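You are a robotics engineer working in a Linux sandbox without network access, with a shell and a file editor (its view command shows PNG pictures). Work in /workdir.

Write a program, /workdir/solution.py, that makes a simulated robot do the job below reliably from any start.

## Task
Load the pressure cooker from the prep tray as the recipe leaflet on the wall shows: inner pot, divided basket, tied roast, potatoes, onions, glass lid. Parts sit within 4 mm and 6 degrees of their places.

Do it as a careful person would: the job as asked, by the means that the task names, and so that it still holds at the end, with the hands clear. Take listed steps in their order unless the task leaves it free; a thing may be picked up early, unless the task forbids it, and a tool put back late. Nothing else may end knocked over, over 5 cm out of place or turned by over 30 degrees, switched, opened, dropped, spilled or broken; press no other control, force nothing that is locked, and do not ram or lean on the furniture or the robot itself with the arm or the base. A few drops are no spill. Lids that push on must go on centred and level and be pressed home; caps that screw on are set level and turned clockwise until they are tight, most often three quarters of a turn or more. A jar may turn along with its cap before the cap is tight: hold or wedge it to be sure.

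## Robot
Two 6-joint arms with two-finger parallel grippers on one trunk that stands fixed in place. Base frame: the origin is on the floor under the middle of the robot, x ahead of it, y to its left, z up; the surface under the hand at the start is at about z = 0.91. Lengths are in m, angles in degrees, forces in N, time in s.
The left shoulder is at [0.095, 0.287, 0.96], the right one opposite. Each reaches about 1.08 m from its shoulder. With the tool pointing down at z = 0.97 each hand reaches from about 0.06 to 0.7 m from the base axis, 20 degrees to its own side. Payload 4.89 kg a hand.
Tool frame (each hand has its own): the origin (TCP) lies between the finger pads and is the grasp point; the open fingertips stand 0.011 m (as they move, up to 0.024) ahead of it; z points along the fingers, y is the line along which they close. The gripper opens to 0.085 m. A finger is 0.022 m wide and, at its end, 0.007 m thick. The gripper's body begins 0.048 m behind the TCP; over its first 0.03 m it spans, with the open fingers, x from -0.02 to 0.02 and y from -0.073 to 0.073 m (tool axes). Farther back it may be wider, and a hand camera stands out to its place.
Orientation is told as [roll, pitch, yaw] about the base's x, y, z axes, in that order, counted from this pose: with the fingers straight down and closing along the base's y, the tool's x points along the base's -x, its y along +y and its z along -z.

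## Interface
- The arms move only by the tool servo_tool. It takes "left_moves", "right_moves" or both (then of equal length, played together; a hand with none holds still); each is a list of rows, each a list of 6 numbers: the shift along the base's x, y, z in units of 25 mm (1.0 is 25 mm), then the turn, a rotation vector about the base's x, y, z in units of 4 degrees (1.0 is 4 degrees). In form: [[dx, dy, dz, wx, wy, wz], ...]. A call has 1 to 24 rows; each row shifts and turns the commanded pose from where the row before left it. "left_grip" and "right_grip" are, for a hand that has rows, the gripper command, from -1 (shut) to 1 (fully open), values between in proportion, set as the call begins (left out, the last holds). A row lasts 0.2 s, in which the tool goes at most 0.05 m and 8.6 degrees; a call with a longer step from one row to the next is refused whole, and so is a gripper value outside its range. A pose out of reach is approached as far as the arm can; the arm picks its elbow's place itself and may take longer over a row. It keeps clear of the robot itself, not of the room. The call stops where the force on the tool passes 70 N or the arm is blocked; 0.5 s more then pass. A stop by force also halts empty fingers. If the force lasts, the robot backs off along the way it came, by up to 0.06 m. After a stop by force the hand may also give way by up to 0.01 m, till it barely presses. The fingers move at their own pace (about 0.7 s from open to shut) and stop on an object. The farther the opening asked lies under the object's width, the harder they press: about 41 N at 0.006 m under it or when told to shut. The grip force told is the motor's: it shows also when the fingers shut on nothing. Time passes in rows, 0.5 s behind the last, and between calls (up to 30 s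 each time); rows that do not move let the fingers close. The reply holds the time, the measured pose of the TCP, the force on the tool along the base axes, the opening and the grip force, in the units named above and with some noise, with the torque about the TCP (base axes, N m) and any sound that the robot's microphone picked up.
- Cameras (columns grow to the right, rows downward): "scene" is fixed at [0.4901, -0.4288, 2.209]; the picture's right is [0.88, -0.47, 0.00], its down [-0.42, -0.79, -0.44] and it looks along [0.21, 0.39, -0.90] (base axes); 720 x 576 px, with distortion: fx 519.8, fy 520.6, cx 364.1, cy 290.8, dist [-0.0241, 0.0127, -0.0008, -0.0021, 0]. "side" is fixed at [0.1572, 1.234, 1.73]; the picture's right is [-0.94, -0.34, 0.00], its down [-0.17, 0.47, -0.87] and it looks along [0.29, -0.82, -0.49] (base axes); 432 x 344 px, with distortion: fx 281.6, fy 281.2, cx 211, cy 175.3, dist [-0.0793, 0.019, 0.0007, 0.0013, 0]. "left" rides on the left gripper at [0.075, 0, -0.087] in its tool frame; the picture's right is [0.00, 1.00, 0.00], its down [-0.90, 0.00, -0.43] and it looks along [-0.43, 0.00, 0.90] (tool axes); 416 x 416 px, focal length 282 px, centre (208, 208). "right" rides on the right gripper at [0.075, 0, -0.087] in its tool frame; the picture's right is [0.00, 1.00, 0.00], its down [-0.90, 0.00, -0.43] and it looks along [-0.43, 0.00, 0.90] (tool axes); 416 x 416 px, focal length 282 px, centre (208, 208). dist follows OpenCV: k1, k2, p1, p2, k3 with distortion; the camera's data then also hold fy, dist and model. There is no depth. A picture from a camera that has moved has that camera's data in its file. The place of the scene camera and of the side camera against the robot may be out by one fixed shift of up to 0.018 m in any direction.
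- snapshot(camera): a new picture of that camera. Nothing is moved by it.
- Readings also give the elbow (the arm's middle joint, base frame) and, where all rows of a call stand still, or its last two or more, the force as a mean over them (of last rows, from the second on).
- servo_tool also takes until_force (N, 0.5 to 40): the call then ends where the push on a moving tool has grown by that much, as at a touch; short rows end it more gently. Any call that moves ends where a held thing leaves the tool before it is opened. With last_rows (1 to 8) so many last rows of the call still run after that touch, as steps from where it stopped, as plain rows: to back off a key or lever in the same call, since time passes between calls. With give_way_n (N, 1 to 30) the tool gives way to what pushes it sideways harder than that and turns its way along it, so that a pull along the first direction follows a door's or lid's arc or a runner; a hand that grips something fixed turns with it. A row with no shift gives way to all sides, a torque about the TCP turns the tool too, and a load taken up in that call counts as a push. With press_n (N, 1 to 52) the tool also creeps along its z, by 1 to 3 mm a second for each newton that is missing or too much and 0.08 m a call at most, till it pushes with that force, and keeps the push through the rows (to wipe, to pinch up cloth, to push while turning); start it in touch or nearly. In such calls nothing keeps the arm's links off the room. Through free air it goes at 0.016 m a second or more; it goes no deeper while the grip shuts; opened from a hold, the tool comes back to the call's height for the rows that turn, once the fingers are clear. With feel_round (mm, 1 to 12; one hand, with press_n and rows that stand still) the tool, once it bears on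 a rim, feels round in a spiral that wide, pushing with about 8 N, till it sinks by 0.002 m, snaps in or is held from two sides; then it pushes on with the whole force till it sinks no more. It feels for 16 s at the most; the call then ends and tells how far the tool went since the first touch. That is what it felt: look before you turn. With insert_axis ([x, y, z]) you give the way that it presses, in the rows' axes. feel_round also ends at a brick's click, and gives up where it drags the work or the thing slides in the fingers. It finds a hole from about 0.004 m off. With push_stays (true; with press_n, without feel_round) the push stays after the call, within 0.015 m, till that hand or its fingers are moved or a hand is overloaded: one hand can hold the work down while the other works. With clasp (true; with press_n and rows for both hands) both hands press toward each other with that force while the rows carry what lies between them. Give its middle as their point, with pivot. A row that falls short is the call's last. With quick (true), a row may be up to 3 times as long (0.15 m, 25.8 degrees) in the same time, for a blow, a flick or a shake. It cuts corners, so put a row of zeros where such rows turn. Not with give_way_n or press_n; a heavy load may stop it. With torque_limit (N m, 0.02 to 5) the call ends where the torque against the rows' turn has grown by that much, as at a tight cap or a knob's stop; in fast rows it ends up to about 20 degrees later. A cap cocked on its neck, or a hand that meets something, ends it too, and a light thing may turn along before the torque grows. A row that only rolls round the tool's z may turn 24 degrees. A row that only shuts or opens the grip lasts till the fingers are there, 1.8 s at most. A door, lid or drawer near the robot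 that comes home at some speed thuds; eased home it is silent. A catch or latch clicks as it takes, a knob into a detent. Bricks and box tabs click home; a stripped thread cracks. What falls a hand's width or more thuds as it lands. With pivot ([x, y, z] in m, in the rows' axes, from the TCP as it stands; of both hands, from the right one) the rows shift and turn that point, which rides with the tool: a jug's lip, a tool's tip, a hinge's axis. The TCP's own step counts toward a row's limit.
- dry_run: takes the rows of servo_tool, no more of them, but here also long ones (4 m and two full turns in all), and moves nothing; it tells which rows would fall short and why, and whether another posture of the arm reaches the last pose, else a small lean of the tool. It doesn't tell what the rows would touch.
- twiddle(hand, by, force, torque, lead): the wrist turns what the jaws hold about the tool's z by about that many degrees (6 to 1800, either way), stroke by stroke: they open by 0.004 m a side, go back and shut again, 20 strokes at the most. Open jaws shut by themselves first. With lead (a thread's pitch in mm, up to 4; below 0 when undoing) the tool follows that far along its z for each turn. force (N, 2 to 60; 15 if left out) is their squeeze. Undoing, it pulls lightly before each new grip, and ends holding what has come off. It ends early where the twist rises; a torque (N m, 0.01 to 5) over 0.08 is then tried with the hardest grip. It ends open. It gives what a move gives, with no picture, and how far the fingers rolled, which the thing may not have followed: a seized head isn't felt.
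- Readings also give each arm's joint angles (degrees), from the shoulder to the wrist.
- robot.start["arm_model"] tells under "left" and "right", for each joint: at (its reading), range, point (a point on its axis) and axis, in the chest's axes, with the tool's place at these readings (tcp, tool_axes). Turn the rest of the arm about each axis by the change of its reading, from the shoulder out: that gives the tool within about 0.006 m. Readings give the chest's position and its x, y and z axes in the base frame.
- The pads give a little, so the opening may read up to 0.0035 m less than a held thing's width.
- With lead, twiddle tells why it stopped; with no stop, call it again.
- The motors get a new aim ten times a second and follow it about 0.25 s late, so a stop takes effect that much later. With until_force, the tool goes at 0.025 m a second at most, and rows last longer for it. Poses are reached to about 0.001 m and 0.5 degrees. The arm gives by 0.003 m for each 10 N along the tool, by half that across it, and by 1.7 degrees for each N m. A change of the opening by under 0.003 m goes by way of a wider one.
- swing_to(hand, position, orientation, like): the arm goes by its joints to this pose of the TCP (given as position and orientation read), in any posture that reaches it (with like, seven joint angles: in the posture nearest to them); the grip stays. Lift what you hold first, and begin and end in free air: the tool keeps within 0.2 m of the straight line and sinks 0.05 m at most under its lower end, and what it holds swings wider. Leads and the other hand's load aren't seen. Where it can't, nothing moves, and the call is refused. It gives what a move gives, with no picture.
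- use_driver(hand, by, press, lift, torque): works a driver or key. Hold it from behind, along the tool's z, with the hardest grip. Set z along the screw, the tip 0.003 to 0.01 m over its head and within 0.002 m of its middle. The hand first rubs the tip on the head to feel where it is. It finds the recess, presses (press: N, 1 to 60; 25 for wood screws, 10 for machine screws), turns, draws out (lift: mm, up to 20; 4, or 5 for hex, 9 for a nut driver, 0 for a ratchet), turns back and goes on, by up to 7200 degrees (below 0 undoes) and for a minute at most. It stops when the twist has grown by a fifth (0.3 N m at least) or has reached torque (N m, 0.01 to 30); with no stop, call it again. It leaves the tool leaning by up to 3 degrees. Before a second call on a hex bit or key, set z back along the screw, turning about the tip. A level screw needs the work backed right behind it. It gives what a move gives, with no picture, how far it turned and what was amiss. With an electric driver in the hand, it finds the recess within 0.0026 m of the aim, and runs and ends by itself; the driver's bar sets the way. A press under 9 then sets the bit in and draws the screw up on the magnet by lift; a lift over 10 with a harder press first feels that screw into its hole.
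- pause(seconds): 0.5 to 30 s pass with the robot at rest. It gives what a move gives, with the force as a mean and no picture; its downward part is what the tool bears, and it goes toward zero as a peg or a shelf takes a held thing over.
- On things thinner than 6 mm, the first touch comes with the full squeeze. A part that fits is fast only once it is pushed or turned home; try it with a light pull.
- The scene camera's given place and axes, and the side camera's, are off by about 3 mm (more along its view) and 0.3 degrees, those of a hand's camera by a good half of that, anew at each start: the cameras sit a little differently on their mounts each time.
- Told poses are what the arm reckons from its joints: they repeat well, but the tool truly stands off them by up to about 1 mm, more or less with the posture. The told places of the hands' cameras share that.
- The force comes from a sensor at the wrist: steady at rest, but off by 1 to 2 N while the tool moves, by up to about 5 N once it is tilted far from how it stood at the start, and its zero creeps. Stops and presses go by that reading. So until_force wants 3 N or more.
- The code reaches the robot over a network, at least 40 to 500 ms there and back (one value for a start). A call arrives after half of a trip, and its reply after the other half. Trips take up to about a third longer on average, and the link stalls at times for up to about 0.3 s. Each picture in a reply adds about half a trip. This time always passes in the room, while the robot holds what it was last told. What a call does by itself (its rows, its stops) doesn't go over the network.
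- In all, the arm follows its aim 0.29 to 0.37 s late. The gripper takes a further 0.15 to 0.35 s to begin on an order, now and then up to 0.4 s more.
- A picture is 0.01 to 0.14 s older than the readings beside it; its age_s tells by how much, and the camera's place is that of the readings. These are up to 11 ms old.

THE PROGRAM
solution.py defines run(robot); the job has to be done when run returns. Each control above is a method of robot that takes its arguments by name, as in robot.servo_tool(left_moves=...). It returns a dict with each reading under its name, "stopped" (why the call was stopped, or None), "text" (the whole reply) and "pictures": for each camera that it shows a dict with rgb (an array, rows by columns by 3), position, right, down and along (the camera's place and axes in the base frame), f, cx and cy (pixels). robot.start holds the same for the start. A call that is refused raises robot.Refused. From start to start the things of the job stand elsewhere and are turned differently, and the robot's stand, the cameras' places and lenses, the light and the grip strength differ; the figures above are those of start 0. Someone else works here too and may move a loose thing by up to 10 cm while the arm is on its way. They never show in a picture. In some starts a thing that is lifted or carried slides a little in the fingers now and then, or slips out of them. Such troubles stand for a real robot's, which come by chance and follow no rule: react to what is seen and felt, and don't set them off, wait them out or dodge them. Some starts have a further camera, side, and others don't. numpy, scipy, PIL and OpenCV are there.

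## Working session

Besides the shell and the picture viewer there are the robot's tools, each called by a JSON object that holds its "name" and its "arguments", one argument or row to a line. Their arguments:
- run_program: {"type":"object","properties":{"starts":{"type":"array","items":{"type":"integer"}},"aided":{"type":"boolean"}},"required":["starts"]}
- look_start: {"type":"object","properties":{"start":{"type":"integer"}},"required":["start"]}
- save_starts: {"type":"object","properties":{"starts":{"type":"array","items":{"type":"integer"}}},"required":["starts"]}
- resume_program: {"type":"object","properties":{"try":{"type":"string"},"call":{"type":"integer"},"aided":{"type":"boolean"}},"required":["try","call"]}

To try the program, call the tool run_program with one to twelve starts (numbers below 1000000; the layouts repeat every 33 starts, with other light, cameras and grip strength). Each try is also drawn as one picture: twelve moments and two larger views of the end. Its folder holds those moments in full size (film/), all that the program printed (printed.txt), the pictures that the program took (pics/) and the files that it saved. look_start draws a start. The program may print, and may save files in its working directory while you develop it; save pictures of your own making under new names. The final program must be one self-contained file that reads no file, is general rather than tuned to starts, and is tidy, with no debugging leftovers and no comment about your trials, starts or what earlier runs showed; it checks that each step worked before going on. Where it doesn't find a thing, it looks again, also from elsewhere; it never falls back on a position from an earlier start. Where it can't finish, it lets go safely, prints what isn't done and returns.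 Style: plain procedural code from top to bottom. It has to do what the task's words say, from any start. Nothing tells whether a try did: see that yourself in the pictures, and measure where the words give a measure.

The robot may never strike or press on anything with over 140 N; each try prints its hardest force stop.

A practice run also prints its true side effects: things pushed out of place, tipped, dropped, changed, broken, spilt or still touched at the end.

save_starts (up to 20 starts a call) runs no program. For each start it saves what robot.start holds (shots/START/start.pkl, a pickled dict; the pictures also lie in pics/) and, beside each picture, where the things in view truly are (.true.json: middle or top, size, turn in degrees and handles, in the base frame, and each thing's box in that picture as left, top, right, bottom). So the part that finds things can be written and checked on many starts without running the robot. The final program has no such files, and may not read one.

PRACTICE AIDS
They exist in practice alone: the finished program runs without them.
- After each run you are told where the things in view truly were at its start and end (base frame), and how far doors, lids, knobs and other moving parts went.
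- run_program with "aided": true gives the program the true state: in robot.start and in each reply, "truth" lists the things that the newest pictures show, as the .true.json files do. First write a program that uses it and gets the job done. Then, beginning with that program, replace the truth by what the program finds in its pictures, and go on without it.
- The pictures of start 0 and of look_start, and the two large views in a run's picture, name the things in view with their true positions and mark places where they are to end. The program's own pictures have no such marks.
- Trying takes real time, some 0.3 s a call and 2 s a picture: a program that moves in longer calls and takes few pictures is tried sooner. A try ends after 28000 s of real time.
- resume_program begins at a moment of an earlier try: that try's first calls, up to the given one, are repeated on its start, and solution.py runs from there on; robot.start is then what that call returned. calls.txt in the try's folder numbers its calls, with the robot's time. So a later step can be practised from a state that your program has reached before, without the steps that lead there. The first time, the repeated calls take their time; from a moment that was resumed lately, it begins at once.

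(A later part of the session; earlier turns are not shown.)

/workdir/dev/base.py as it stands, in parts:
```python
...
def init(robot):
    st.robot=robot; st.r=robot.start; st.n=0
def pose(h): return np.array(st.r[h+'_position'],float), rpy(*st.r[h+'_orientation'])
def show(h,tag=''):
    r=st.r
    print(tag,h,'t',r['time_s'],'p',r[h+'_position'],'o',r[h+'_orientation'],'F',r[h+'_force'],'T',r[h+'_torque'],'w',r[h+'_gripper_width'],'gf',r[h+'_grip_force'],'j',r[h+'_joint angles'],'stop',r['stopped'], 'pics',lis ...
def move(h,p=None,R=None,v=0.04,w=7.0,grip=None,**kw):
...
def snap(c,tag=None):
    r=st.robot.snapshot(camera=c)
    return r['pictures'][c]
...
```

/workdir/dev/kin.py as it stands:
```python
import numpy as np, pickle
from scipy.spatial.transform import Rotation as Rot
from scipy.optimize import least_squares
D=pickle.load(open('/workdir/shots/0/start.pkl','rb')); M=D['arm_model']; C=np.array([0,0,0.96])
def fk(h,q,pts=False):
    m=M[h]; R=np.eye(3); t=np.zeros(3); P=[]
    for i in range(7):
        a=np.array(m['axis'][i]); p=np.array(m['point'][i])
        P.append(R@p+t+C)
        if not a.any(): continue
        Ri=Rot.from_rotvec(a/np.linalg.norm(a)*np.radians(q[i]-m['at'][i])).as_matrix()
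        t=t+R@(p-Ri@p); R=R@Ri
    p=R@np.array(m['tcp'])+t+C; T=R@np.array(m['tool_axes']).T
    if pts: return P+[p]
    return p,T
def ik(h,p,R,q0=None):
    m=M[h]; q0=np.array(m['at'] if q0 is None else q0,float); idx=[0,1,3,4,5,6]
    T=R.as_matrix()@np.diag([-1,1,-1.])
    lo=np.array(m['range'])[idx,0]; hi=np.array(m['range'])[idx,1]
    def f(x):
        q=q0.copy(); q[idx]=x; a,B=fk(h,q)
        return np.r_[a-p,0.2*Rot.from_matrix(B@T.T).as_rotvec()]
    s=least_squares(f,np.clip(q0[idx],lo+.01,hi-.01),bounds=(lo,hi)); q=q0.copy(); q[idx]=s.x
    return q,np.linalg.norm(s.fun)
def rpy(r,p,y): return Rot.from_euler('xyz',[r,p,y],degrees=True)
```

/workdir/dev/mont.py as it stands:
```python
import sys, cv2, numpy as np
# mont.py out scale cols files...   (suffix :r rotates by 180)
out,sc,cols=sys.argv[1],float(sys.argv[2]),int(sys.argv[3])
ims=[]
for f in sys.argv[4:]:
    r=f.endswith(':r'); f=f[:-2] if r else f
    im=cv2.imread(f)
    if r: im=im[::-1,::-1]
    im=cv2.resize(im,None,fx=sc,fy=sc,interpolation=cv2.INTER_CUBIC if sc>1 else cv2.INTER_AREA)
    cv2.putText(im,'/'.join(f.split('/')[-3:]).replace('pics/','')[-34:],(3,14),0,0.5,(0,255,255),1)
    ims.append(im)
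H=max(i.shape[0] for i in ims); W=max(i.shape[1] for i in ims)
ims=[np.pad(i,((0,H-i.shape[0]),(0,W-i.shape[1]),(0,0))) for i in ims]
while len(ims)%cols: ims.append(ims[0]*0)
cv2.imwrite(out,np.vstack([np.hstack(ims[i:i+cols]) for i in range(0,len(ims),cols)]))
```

View /workdir/view/a.png

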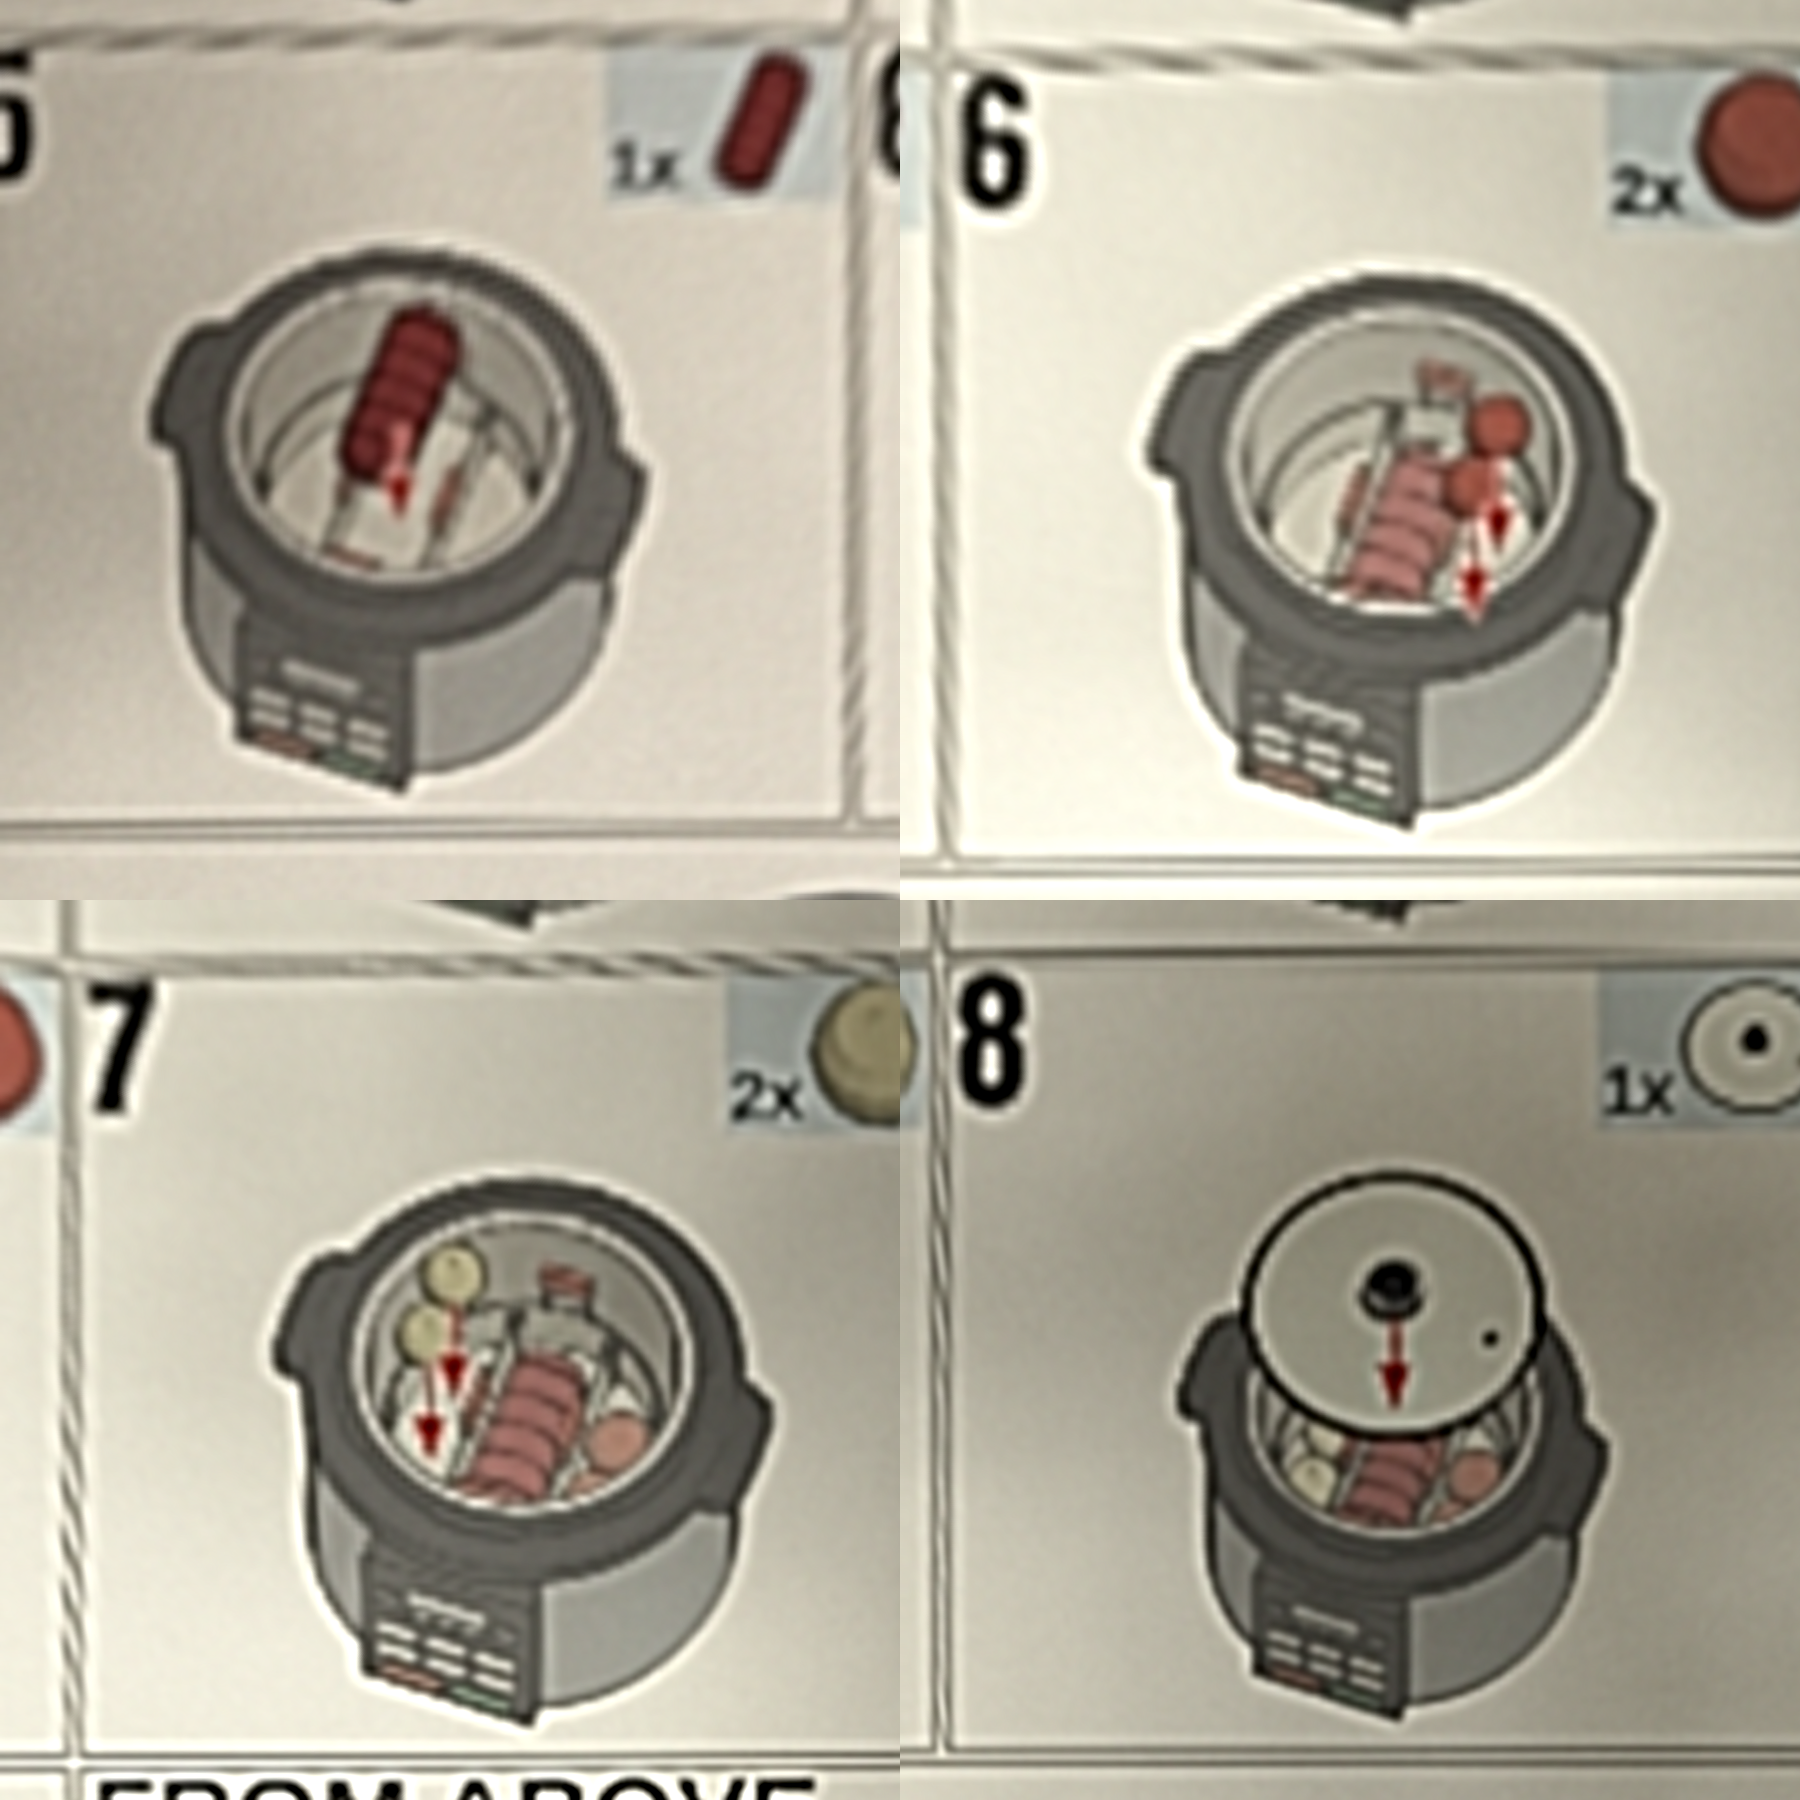

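View /workdir/view/b.png

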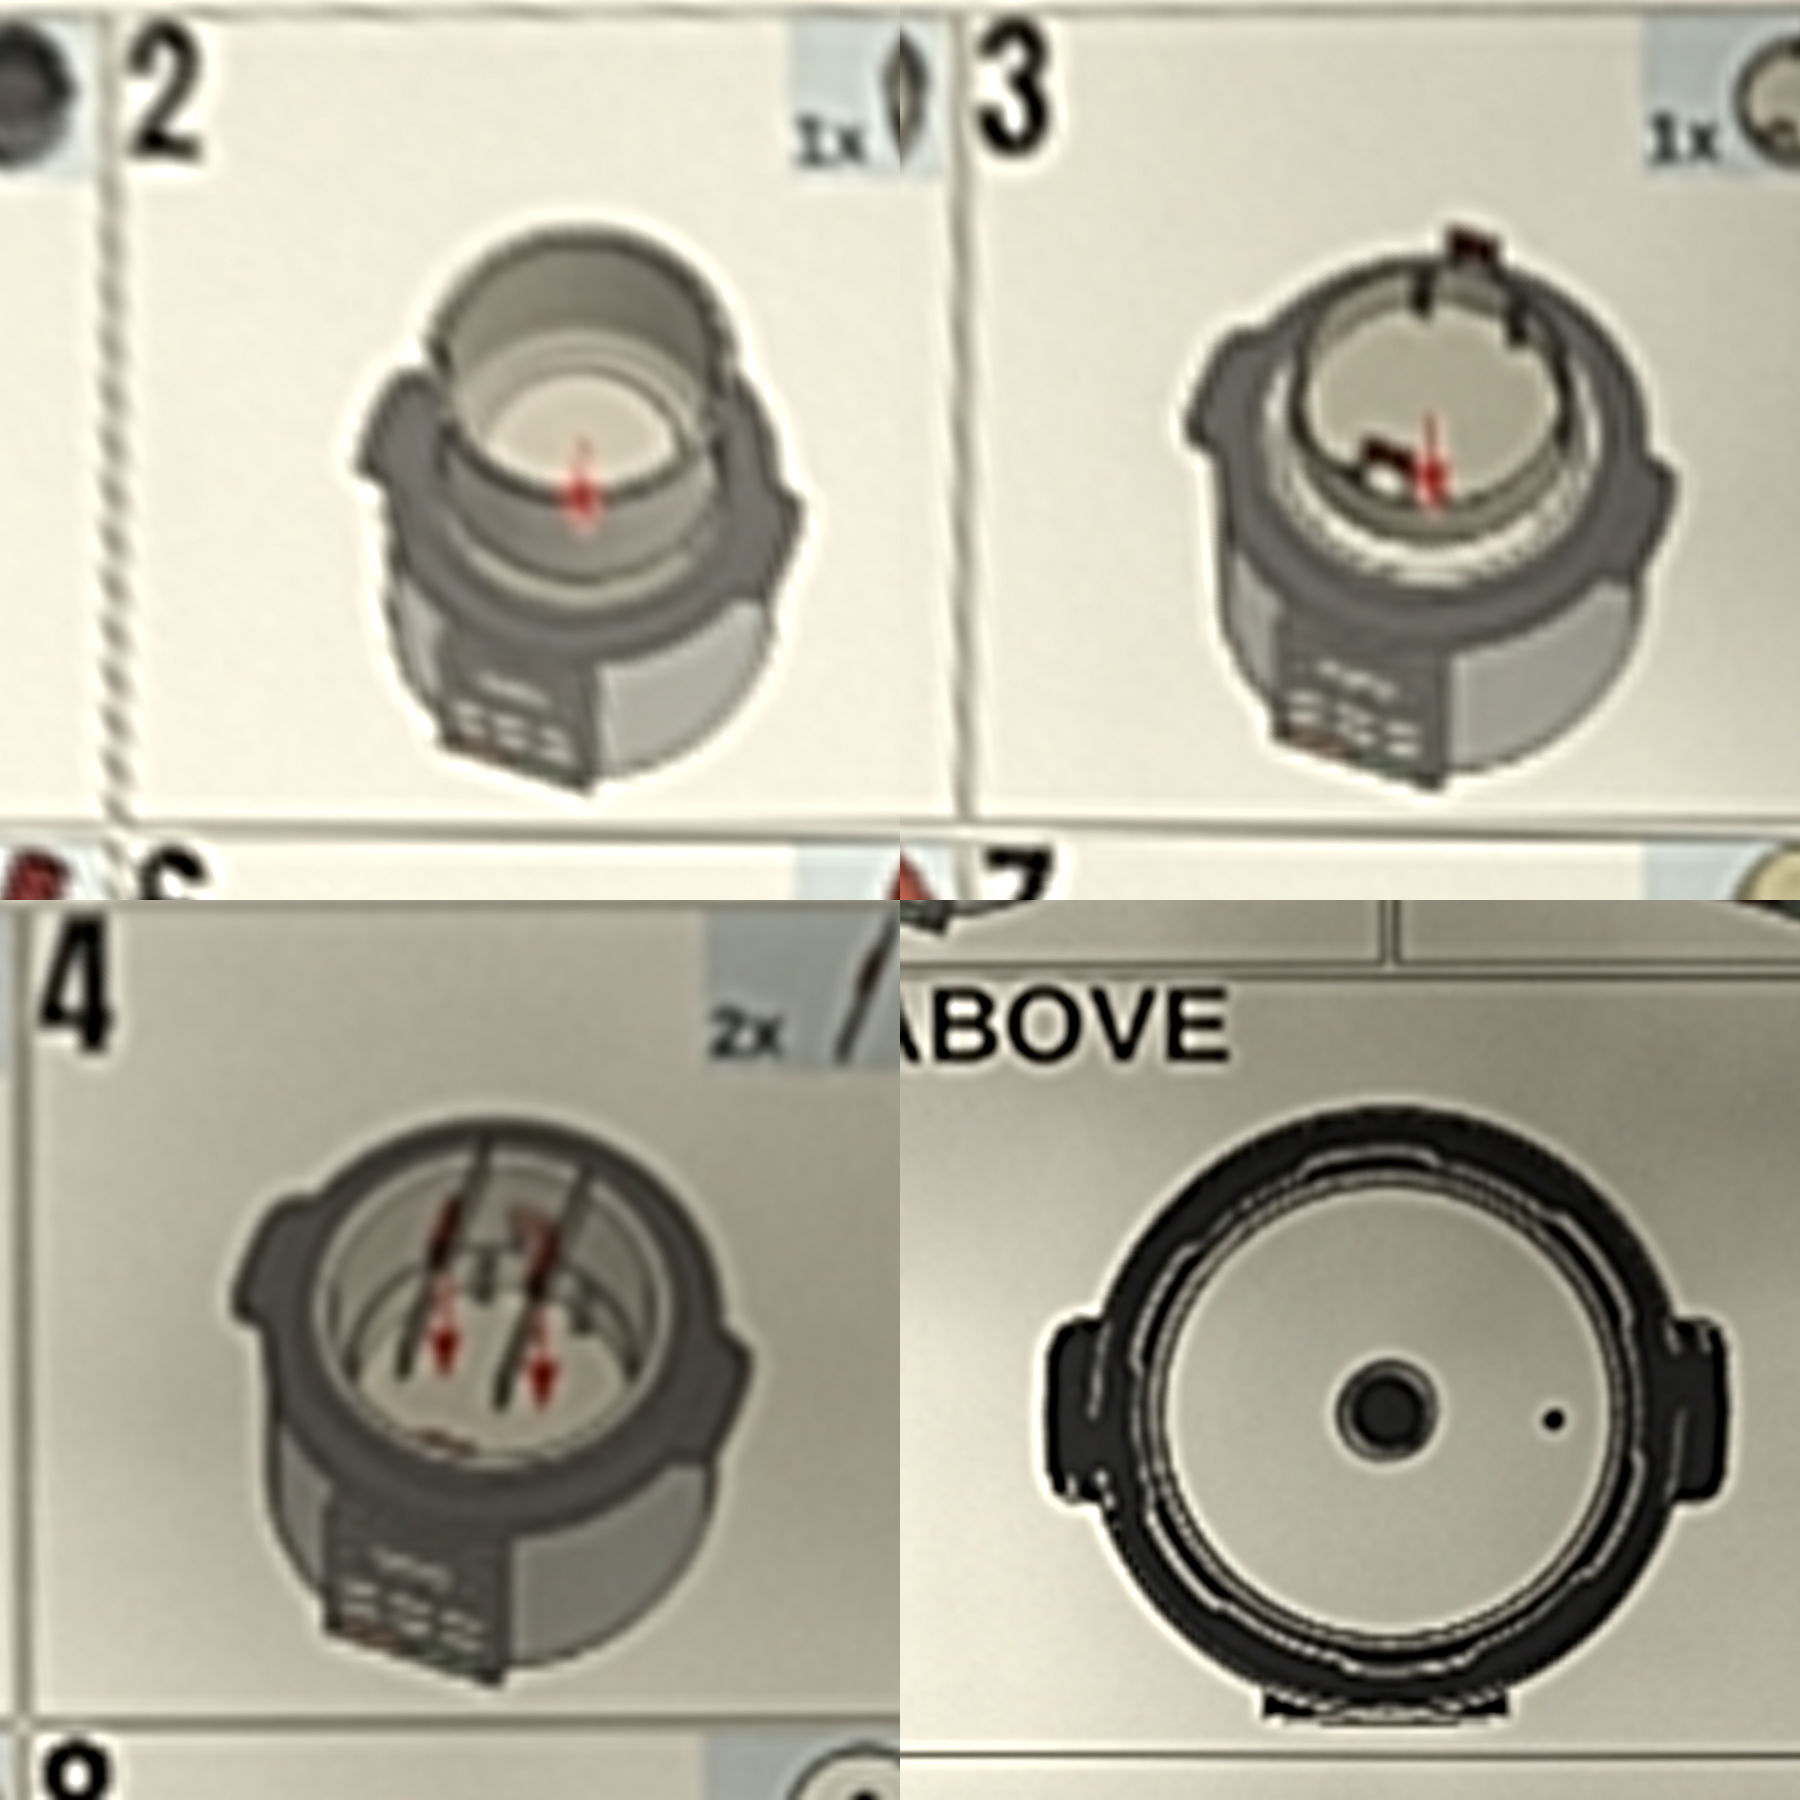

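```bash
cd /workdir; cat >> dev/base.py <<'E'
def view_pose(T,az,el,d):
    R=rpy(0,-(64.5-el),az); al=R.apply([0.4305,0,-0.9026])
    return np.array(T)-al*d-R.apply([-0.075,0,0.087]),R
def view(h,T,az,el,d):
    p,R=view_pose(T,az,el,d)
    p0,R0=pose(h); a=np.degrees((R*R0.inv()).magnitude())
    if a>100:
        y0=R0.as_euler('xyz',degrees=True)[2]
        move(h,(p+p0)/2+[0,0,0.05],rpy(0,0,(y0+az)/2))
    move(h,p,R); show(h); return snap(h)
E
cat > dev/e1.py <<'E'
def run(robot):
    init(robot)
    move('right',[0.45,-0.45,1.25])
    B=np.array([0.394,0.347,0.97]); u=np.array([np.cos(np.radians(7)),np.sin(np.radians(7)),0])
    view('left',B,7,85,0.24)
    view('left',B+u*0.08,7,80,0.21)
    view('left',B+u*0.09+[0,0,0.02],7,40,0.2)
    view('left',B+u*0.09+[0,0,0.02],-40,45,0.2)
    view('left',B+[0,0,0.02],-83,45,0.26)
    view('left',B-u*0.09+[0,0,0.02],-83,50,0.2)
    view('left',B-u*0.09+[0,0,0.02],-130,50,0.2)
    view('left',B-u*0.08,-83,85,0.21)
    D=np.array([0.404,0.161,0.95])
    view('left',D,-90,45,0.22)
    view('left',D,-50,50,0.2)
    view('left',D,0,75,0.2)
    view('left',D,0,40,0.22)
    move('left',[0.36,0.3,1.25],rpy(0,0,0))
    view('left',[0.58,0.32,1.14],0,30,0.2)
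    view('left',[0.58,0.32,1.14],0,70,0.2)
    view('left',[0.70,0.31,1.14],0,80,0.29)
    view('left',[0.70,0.31,1.1],0,45,0.35)
    move('left',[0.4,0.45,1.27],rpy(0,0,0))
    view('left',[0.426,0.54,1.05],90,30,0.22)
    view('left',[0.426,0.654,1.05],90,45,0.3)
    view('left',[0.426,0.654,1.07],45,88,0.27)
    view('left',[0.704,0.606,0.94],0,50,0.3)
    view('left',[0.704,0.606,0.94],0,80,0.25)
    move('left',[0.5,0.5,1.25],rpy(0,0,0))
E
cat dev/base.py dev/e1.py > solution.py; python3 - <<'E'
import sys; sys.path.insert(0,'dev')
from kin import *
import base,re
np.set_printoptions(precision=3,suppress=True)
q=None
def view(h,T,az,el,d):
    global q
    p,R=base.view_pose(T,az,el,d); q,e=ik(h,p,R,q); P=fk(h,q,True)
    print(az,el,p,'cam',p+R.apply([-0.075,0,0.087]),'w1',P[4],'w2',P[5],q,round(e,4))
src=open('dev/e1.py').read()
g=dict(np=np,view=view,init=lambda r:0,move=lambda *a:0,rpy=rpy); exec(src,g); g['run'](0)
E
```

```text
7 85 [0.413 0.349 1.101] cam [0.373 0.344 1.209] w1 [0.383 0.469 1.363] w2 [0.405 0.344 1.363] [ -9.817  -8.819   0.    101.298  72.007  90.986  -2.64 ] 0.0
7 80 [0.486 0.358 1.073] cam [0.437 0.352 1.177] w1 [0.434 0.476 1.333] w2 [0.455 0.35  1.333] [-9.498 -1.409  0.    99.032 82.143 90.667 -2.409] 0.0
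7 40 [0.435 0.352 1.07 ] cam [0.331 0.339 1.119] w1 [0.22  0.446 1.249] w2 [0.246 0.321 1.249] [-11.614 -31.631   0.    132.294 125.098  88.086  -4.201] 0.0
-40 45 [0.451 0.385 1.074] cam [0.375 0.449 1.131] w1 [0.244 0.505 1.289] w2 [0.301 0.392 1.289] [-26.849 -25.939   0.    123.766 105.757  72.124 -65.604] 0.0
-83 45 [0.384 0.43  1.117] cam [0.372 0.529 1.174] w1 [0.217 0.544 1.364] w2 [0.299 0.447 1.364] [ -40.308  -26.77     0.     113.16    75.39    73.8   -124.881] 0.0
-83 50 [0.301 0.37  1.078] cam [0.289 0.464 1.143] w1 [0.137 0.47  1.325] w2 [0.214 0.37  1.325] [ -37.502  -44.061    0.     125.303   73.769   77.541 -121.321] 0.0
-130 50 [0.327 0.362 1.078] cam [0.387 0.435 1.143] w1 [0.225 0.485 1.335] w2 [0.276 0.369 1.335] [ -23.843  -30.316    0.     119.174   75.794   83.662 -154.571] 0.0
-83 85 [0.317 0.316 1.071] cam [0.312 0.355 1.179] w1 [0.254 0.375 1.31 ] w2 [0.23  0.251 1.31 ] [ 10.958 -26.828   0.    121.175  87.778 109.459 -70.914] 0.0
-90 45 [0.404 0.217 1.049] cam [0.404 0.317 1.106] w1 [0.3   0.421 1.278] w2 [0.304 0.294 1.278] [ -1.933 -19.762   0.    121.84  101.399  70.51  -92.053] 0.0
-50 50 [0.382 0.187 1.038] cam [0.321 0.259 1.103] w1 [0.269 0.376 1.253] w2 [0.246 0.251 1.253] [ 10.087 -23.014   0.    127.578 115.789  80.754 -39.005] 0.0
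0 75 [0.41  0.161 1.044] cam [0.352 0.161 1.143] w1 [0.397 0.311 1.299] w2 [0.36  0.189 1.299] [ 16.801  -3.91    0.    106.371  92.405  86.98   16.534] 0.0
0 40 [0.34  0.161 1.043] cam [0.235 0.161 1.091] w1 [0.223 0.318 1.227] w2 [0.159 0.208 1.227] [ 30.118 -25.351   0.    132.748 128.917 102.008  27.827] 0.0
0 30 [0.518 0.32  1.211] cam [0.407 0.32  1.24 ] w1 [0.285 0.437 1.354] w2 [0.299 0.311 1.354] [ -6.184 -23.054   0.    112.651 123.947  86.499  -5.104] 0.0
0 70 [0.578 0.32  1.234] cam [0.512 0.32  1.328] w1 [0.494 0.44  1.485] w2 [0.502 0.314 1.485] [-3.62   7.578  0.    67.128 69.222 90.346 -3.605] 0.0
0 80 [0.699 0.31  1.322] cam [0.65  0.31  1.426] w1 [0.614 0.438 1.56 ] w2 [0.62  0.311 1.56 ] [-2.597 41.813  0.     2.    35.326 89.578 -2.52 ] 0.0334
0 45 [0.552 0.31  1.291] cam [0.453 0.31  1.347] w1 [0.37  0.431 1.485] w2 [0.377 0.304 1.485] [-3.367 -9.136  0.    83.485 93.824 88.875 -3.175] 0.0
90 30 [0.426 0.461 1.131] cam [0.426 0.349 1.16 ] w1 [0.314 0.439 1.323] w2 [0.327 0.313 1.323] [ -5.96  -18.638   0.    114.436  99.886 124.286  82.781] 0.0
90 45 [0.426 0.542 1.205] cam [0.426 0.442 1.262] w1 [0.28  0.527 1.417] w2 [0.339 0.415 1.417] [-27.704 -19.739   0.    101.374  90.989 107.188  60.88 ] 0.0
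45 88 [0.443 0.671 1.23 ] cam [0.419 0.647 1.34 ] w1 [0.356 0.753 1.492] w2 [0.452 0.67  1.492] [-49.299   9.44    0.     63.853  49.857  91.713  -3.945] 0.0
0 50 [0.606 0.606 1.104] cam [0.511 0.606 1.17 ] w1 [0.391 0.651 1.318] w2 [0.466 0.549 1.318] [-35.927   2.374   0.     97.381 111.588  81.55  -35.052] 0.0
0 80 [0.71  0.606 1.082] cam [0.661 0.606 1.186] w1 [0.633 0.68  1.34 ] w2 [0.686 0.565 1.34 ] [-25.05   34.035   0.     51.899  71.836  96.496 -24.246] 0.0
```

```bash
cd /workdir; sed -i 's/\[0.70,0.31,1.14\],0,80,0.29/[0.70,0.31,1.14],0,72,0.27/' dev/e1.py; cat dev/base.py dev/e1.py > solution.py
```

```text
(no output)
```

{"name": "run_program", "arguments": {
  "starts": [0],
  "aided": true
}}

```text
start 0: the program ran to its end; ended at 76 s after 46 calls; force stops 0; side effects: none; picture: runs/006_start0/film.png
truly, at the start (base frame, m): inner pot middle [0.426, 0.654, 0.992], turned -82.0 degrees; roasting basket middle [0.394, 0.347, 0.979], turned 97.0 degrees; basket divider middle [0.404, 0.161, 0.955], turned -90.0 degrees; basket divider middle [0.404, 0.116, 0.955], turned -90.0 degrees; tied roast middle [0.403, 0.043, 0.942], turned 2.0 degrees; red potato middle [0.358, -0.041, 0.935], turned -90.0 degrees; white onion middle [0.448, -0.042, 0.936], turned -90.0 degrees; red potato middle [0.358, -0.109, 0.935], turned -40.0 degrees; white onion middle [0.434, -0.257, 0.932], turned -104.0 degrees; glass lid middle [0.704, 0.606, 0.935], turned -90.0 degrees; minus key middle [0.56, 0.359, 1.068], slid to -0.0 (shut 0.0, open 0.002); plus key middle [0.557, 0.272, 1.068], slid to -0.0 (shut 0.0, open 0.002); rice key middle [0.56, 0.351, 1.022], slid to -0.0 (shut 0.0, open 0.002); meat key middle [0.558, 0.316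, 1.022], slid to -0.0 (shut 0.0, open 0.002); steam key middle [0.557, 0.28, 1.022], slid to -0.0 (shut 0.0, open 0.002); sear key middle [0.56, 0.351, 0.993], slid to -0.0 (shut 0.0, open 0.002)
truly, at the end (base frame, m): inner pot middle [0.426, 0.654, 0.992], turned -82.0 degrees; roasting basket middle [0.394, 0.347, 0.979], turned 97.0 degrees; basket divider middle [0.404, 0.161, 0.955], turned -90.0 degrees; basket divider middle [0.404, 0.116, 0.955], turned -90.0 degrees; tied roast middle [0.403, 0.043, 0.942], turned 2.0 degrees; red potato middle [0.358, -0.041, 0.935], turned -90.0 degrees; white onion middle [0.448, -0.042, 0.936], turned -90.0 degrees; red potato middle [0.358, -0.109, 0.935], turned -40.0 degrees; white onion middle [0.434, -0.257, 0.932], turned -104.0 degrees; glass lid middle [0.704, 0.606, 0.935], turned -90.0 degrees; pressure cooker middle [0.715, 0.31, 1.031], turned -92.0 degrees; carrot middle [0.572, -0.585, 0.933], turned -93.0 degrees; pot sensor middle [0.716, 0.31, 0.994], slid to -0.0 (shut 0.0, open 0.004); beef roast middle [0.679, -0.344, 0.94]; carrot middle [0.62, -0.59, 0.932], turned -84.0 degrees; onion middle [0.695, -0.54, 0.953], turned -90.0 degrees
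truly, parts that move: minus key slides from 0 (shut) to 2 (open) mm: -0 at the start, -0 to -0 on the way, -0 at the end; plus key slides from 0 (shut) to 2 (open) mm: -0 at the start, -0 to -0 on the way, -0 at the end; rice key slides from 0 (shut) to 2 (open) mm: -0 at the start, -0 to -0 on the way, -0 at the end; meat key slides from 0 (shut) to 2 (open) mm: -0 at the start, -0 to -0 on the way, -0 at the end; steam key slides from 0 (shut) to 2 (open) mm: -0 at the start, -0 to -0 on the way, -0 at the end; sear key slides from 0 (shut) to 2 (open) mm: -0 at the start, -0 to -0 on the way, -0 at the end; slow key slides from 0 (shut) to 2 (open) mm: -0 at the start, -0 to -0 on the way, -0 at the end; warm key slides from 0 (shut) to 2 (open) mm: -0 at the start, -0 to -0 on the way, -0 at the end
714] o [0.2, 20.5, -82.7] F [1.3, -0.2, -1.3] T [0.07, 0.26, 0.07] w 0.0851 gf 0.1 j [11.0, -26.9, 0.0, 121.2, 87.9, 109.5, -70.7] stop None pics []
 left t 28.6 p [0.404, 0.2171, 1.0486] o [0.0, -19.2, -90.2] F [-0.2, 0.6, 0.7] T [-0.02, -0.07, 0.03] w 0.0851 gf 0.1 j [-1.8, -19.6, 0.0, 121.7, 101.3, 70.9, -92.1] stop None pics []
 left t 31.7 p [0.382, 0.1864, 1.0378] o [-0.2, -14.6, -49.9] F [0.6, 1.4, 0.4] T [-0.17, 0.09, -0.02] w 0.0851 gf 0.1 j [10.0, -23.0, 0.0, 127.6, 115.8, 80.5, -39.0] stop None pics []
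 left t 35.1 p [0.4102, 0.1615, 1.0444] o [-0.1, 10.1, 0.2] F [0.8, 0.2, -0.1] T [-0.03, 0.14, 0.0] w 0.0851 gf 0.1 j [16.7, -4.2, 0.0, 106.6, 92.7, 87.0, 16.7] stop None pics []
 left t 38.0 p [0.3397, 0.1611, 1.0434] o [0.2, -24.5, 0.1] F [0.6, 0.1, -0.5] T [0.0, 0.02, 0.03] w 0.0851 gf 0.0 j [30.3, -25.3, 0.0, 132.6, 128.7, 102.3, 28.1] stop None pics []
 left t 43.5 p [0.5172, 0.3203, 1.212] o [0.2, -34.3, 0.0] F [-0.2, 0.5, 0.3] T [-0.05, -0.06, -0.02] w 0.0851 gf 0.1 j [-6.1, -23.1, 0.0, 112.4, 123.5, 86.7, -5.1] stop None pics []
 left t 46.7 p [0.579, 0.3207, 1.2326] o [0.1, 5.5, 0.0] F [0.4, 0.1, -0.2] T [-0.03, 0.08, 0.02] w 0.0851 gf 0.0 j [-3.7, 7.6, 0.0, 67.3, 69.5, 90.4, -3.6] stop None pics []
 left t 49.5 p [0.6791, 0.3096, 1.3011] o [0.0, 7.1, 0.0] F [1.8, 0.4, -0.6] T [-0.06, 0.27, 0.03] w 0.0851 gf 0.0 j [-2.1, 33.5, 0.0, 18.8, 45.2, 90.3, -2.1] stop None pics []
 left t 52.2 p [0.5537, 0.3105, 1.2903] o [-0.3, -18.9, 0.1] F [1.1, 0.9, -0.4] T [-0.1, 0.09, -0.02] w 0.0851 gf 0.0 j [-3.5, -8.8, 0.0, 82.9, 93.1, 88.6, -3.3] stop None pics []
 left t 59.1 p [0.427, 0.4613, 1.1307] o [0.1, -34.7, 90.2] F [1.3, -0.7, -1.3] T [0.14, 0.28, 0.1] w 0.0851 gf 0.0 j [-6.0, -18.4, 0.0, 114.3, 99.7, 124.5, 83.1] stop None pics []
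 left t 61.8 p [0.4254, 0.5421, 1.2052] o [-0.3, -19.3, 90.0] F [0.9, 0.0, -0.4] T [-0.01, 0.18, 0.06] w 0.0851 gf 0.0 j [-28.0, -20.0, 0.0, 101.5, 91.2, 106.8, 60.5] stop None pics []
 left t 65.4 p [0.4435, 0.6711, 1.2307] o [0.1, 23.4, 44.8] F [1.4, -0.9, 0.1] T [0.12, 0.15, -0.08] w 0.0851 gf 0.0 j [-49.2, 9.5, 0.0, 63.8, 49.9, 91.8, -4.0] stop None pics []
 left t 69.2 p [0.605, 0.6067, 1.1051] o [-0.2, -14.0, 0.4] F [0.6, 0.5, -0.3] T [-0.08, 0.07, 0.01] w 0.0851 gf 0.0 j [-35.9, 2.6, 0.0, 96.9, 110.9, 81.7, -34.7] stop None pics []
 left t 72.1 p [0.7104, 0.6062, 1.0804] o [0.0, 15.2, 0.0] F [1.5, 0.4, -0.6] T [-0.05, 0.23, 0.03] w 0.0851 gf 0.1 j [-25.1, 33.8, 0.0, 52.5, 72.6, 96.4, -24.3] stop None pics []
```

```bash
cd /workdir; F=($(ls runs/006_start0/pics/*.png | grep -v 000_)); python3 dev/mont.py view/a.png 2.2 2 ${F[@]:0:4};  python3 dev/mont.py view/b.png 2.2 2 ${F[@]:4:4}; python3 dev/mont.py view/c.png 2.2 2 ${F[@]:8:4}; python3 dev/mont.py view/d.png 2.2 2 ${F[@]:12:4}; python3 dev/mont.py view/e.png 1.8 3 ${F[@]:16:5}
```

```text
(no output)
```

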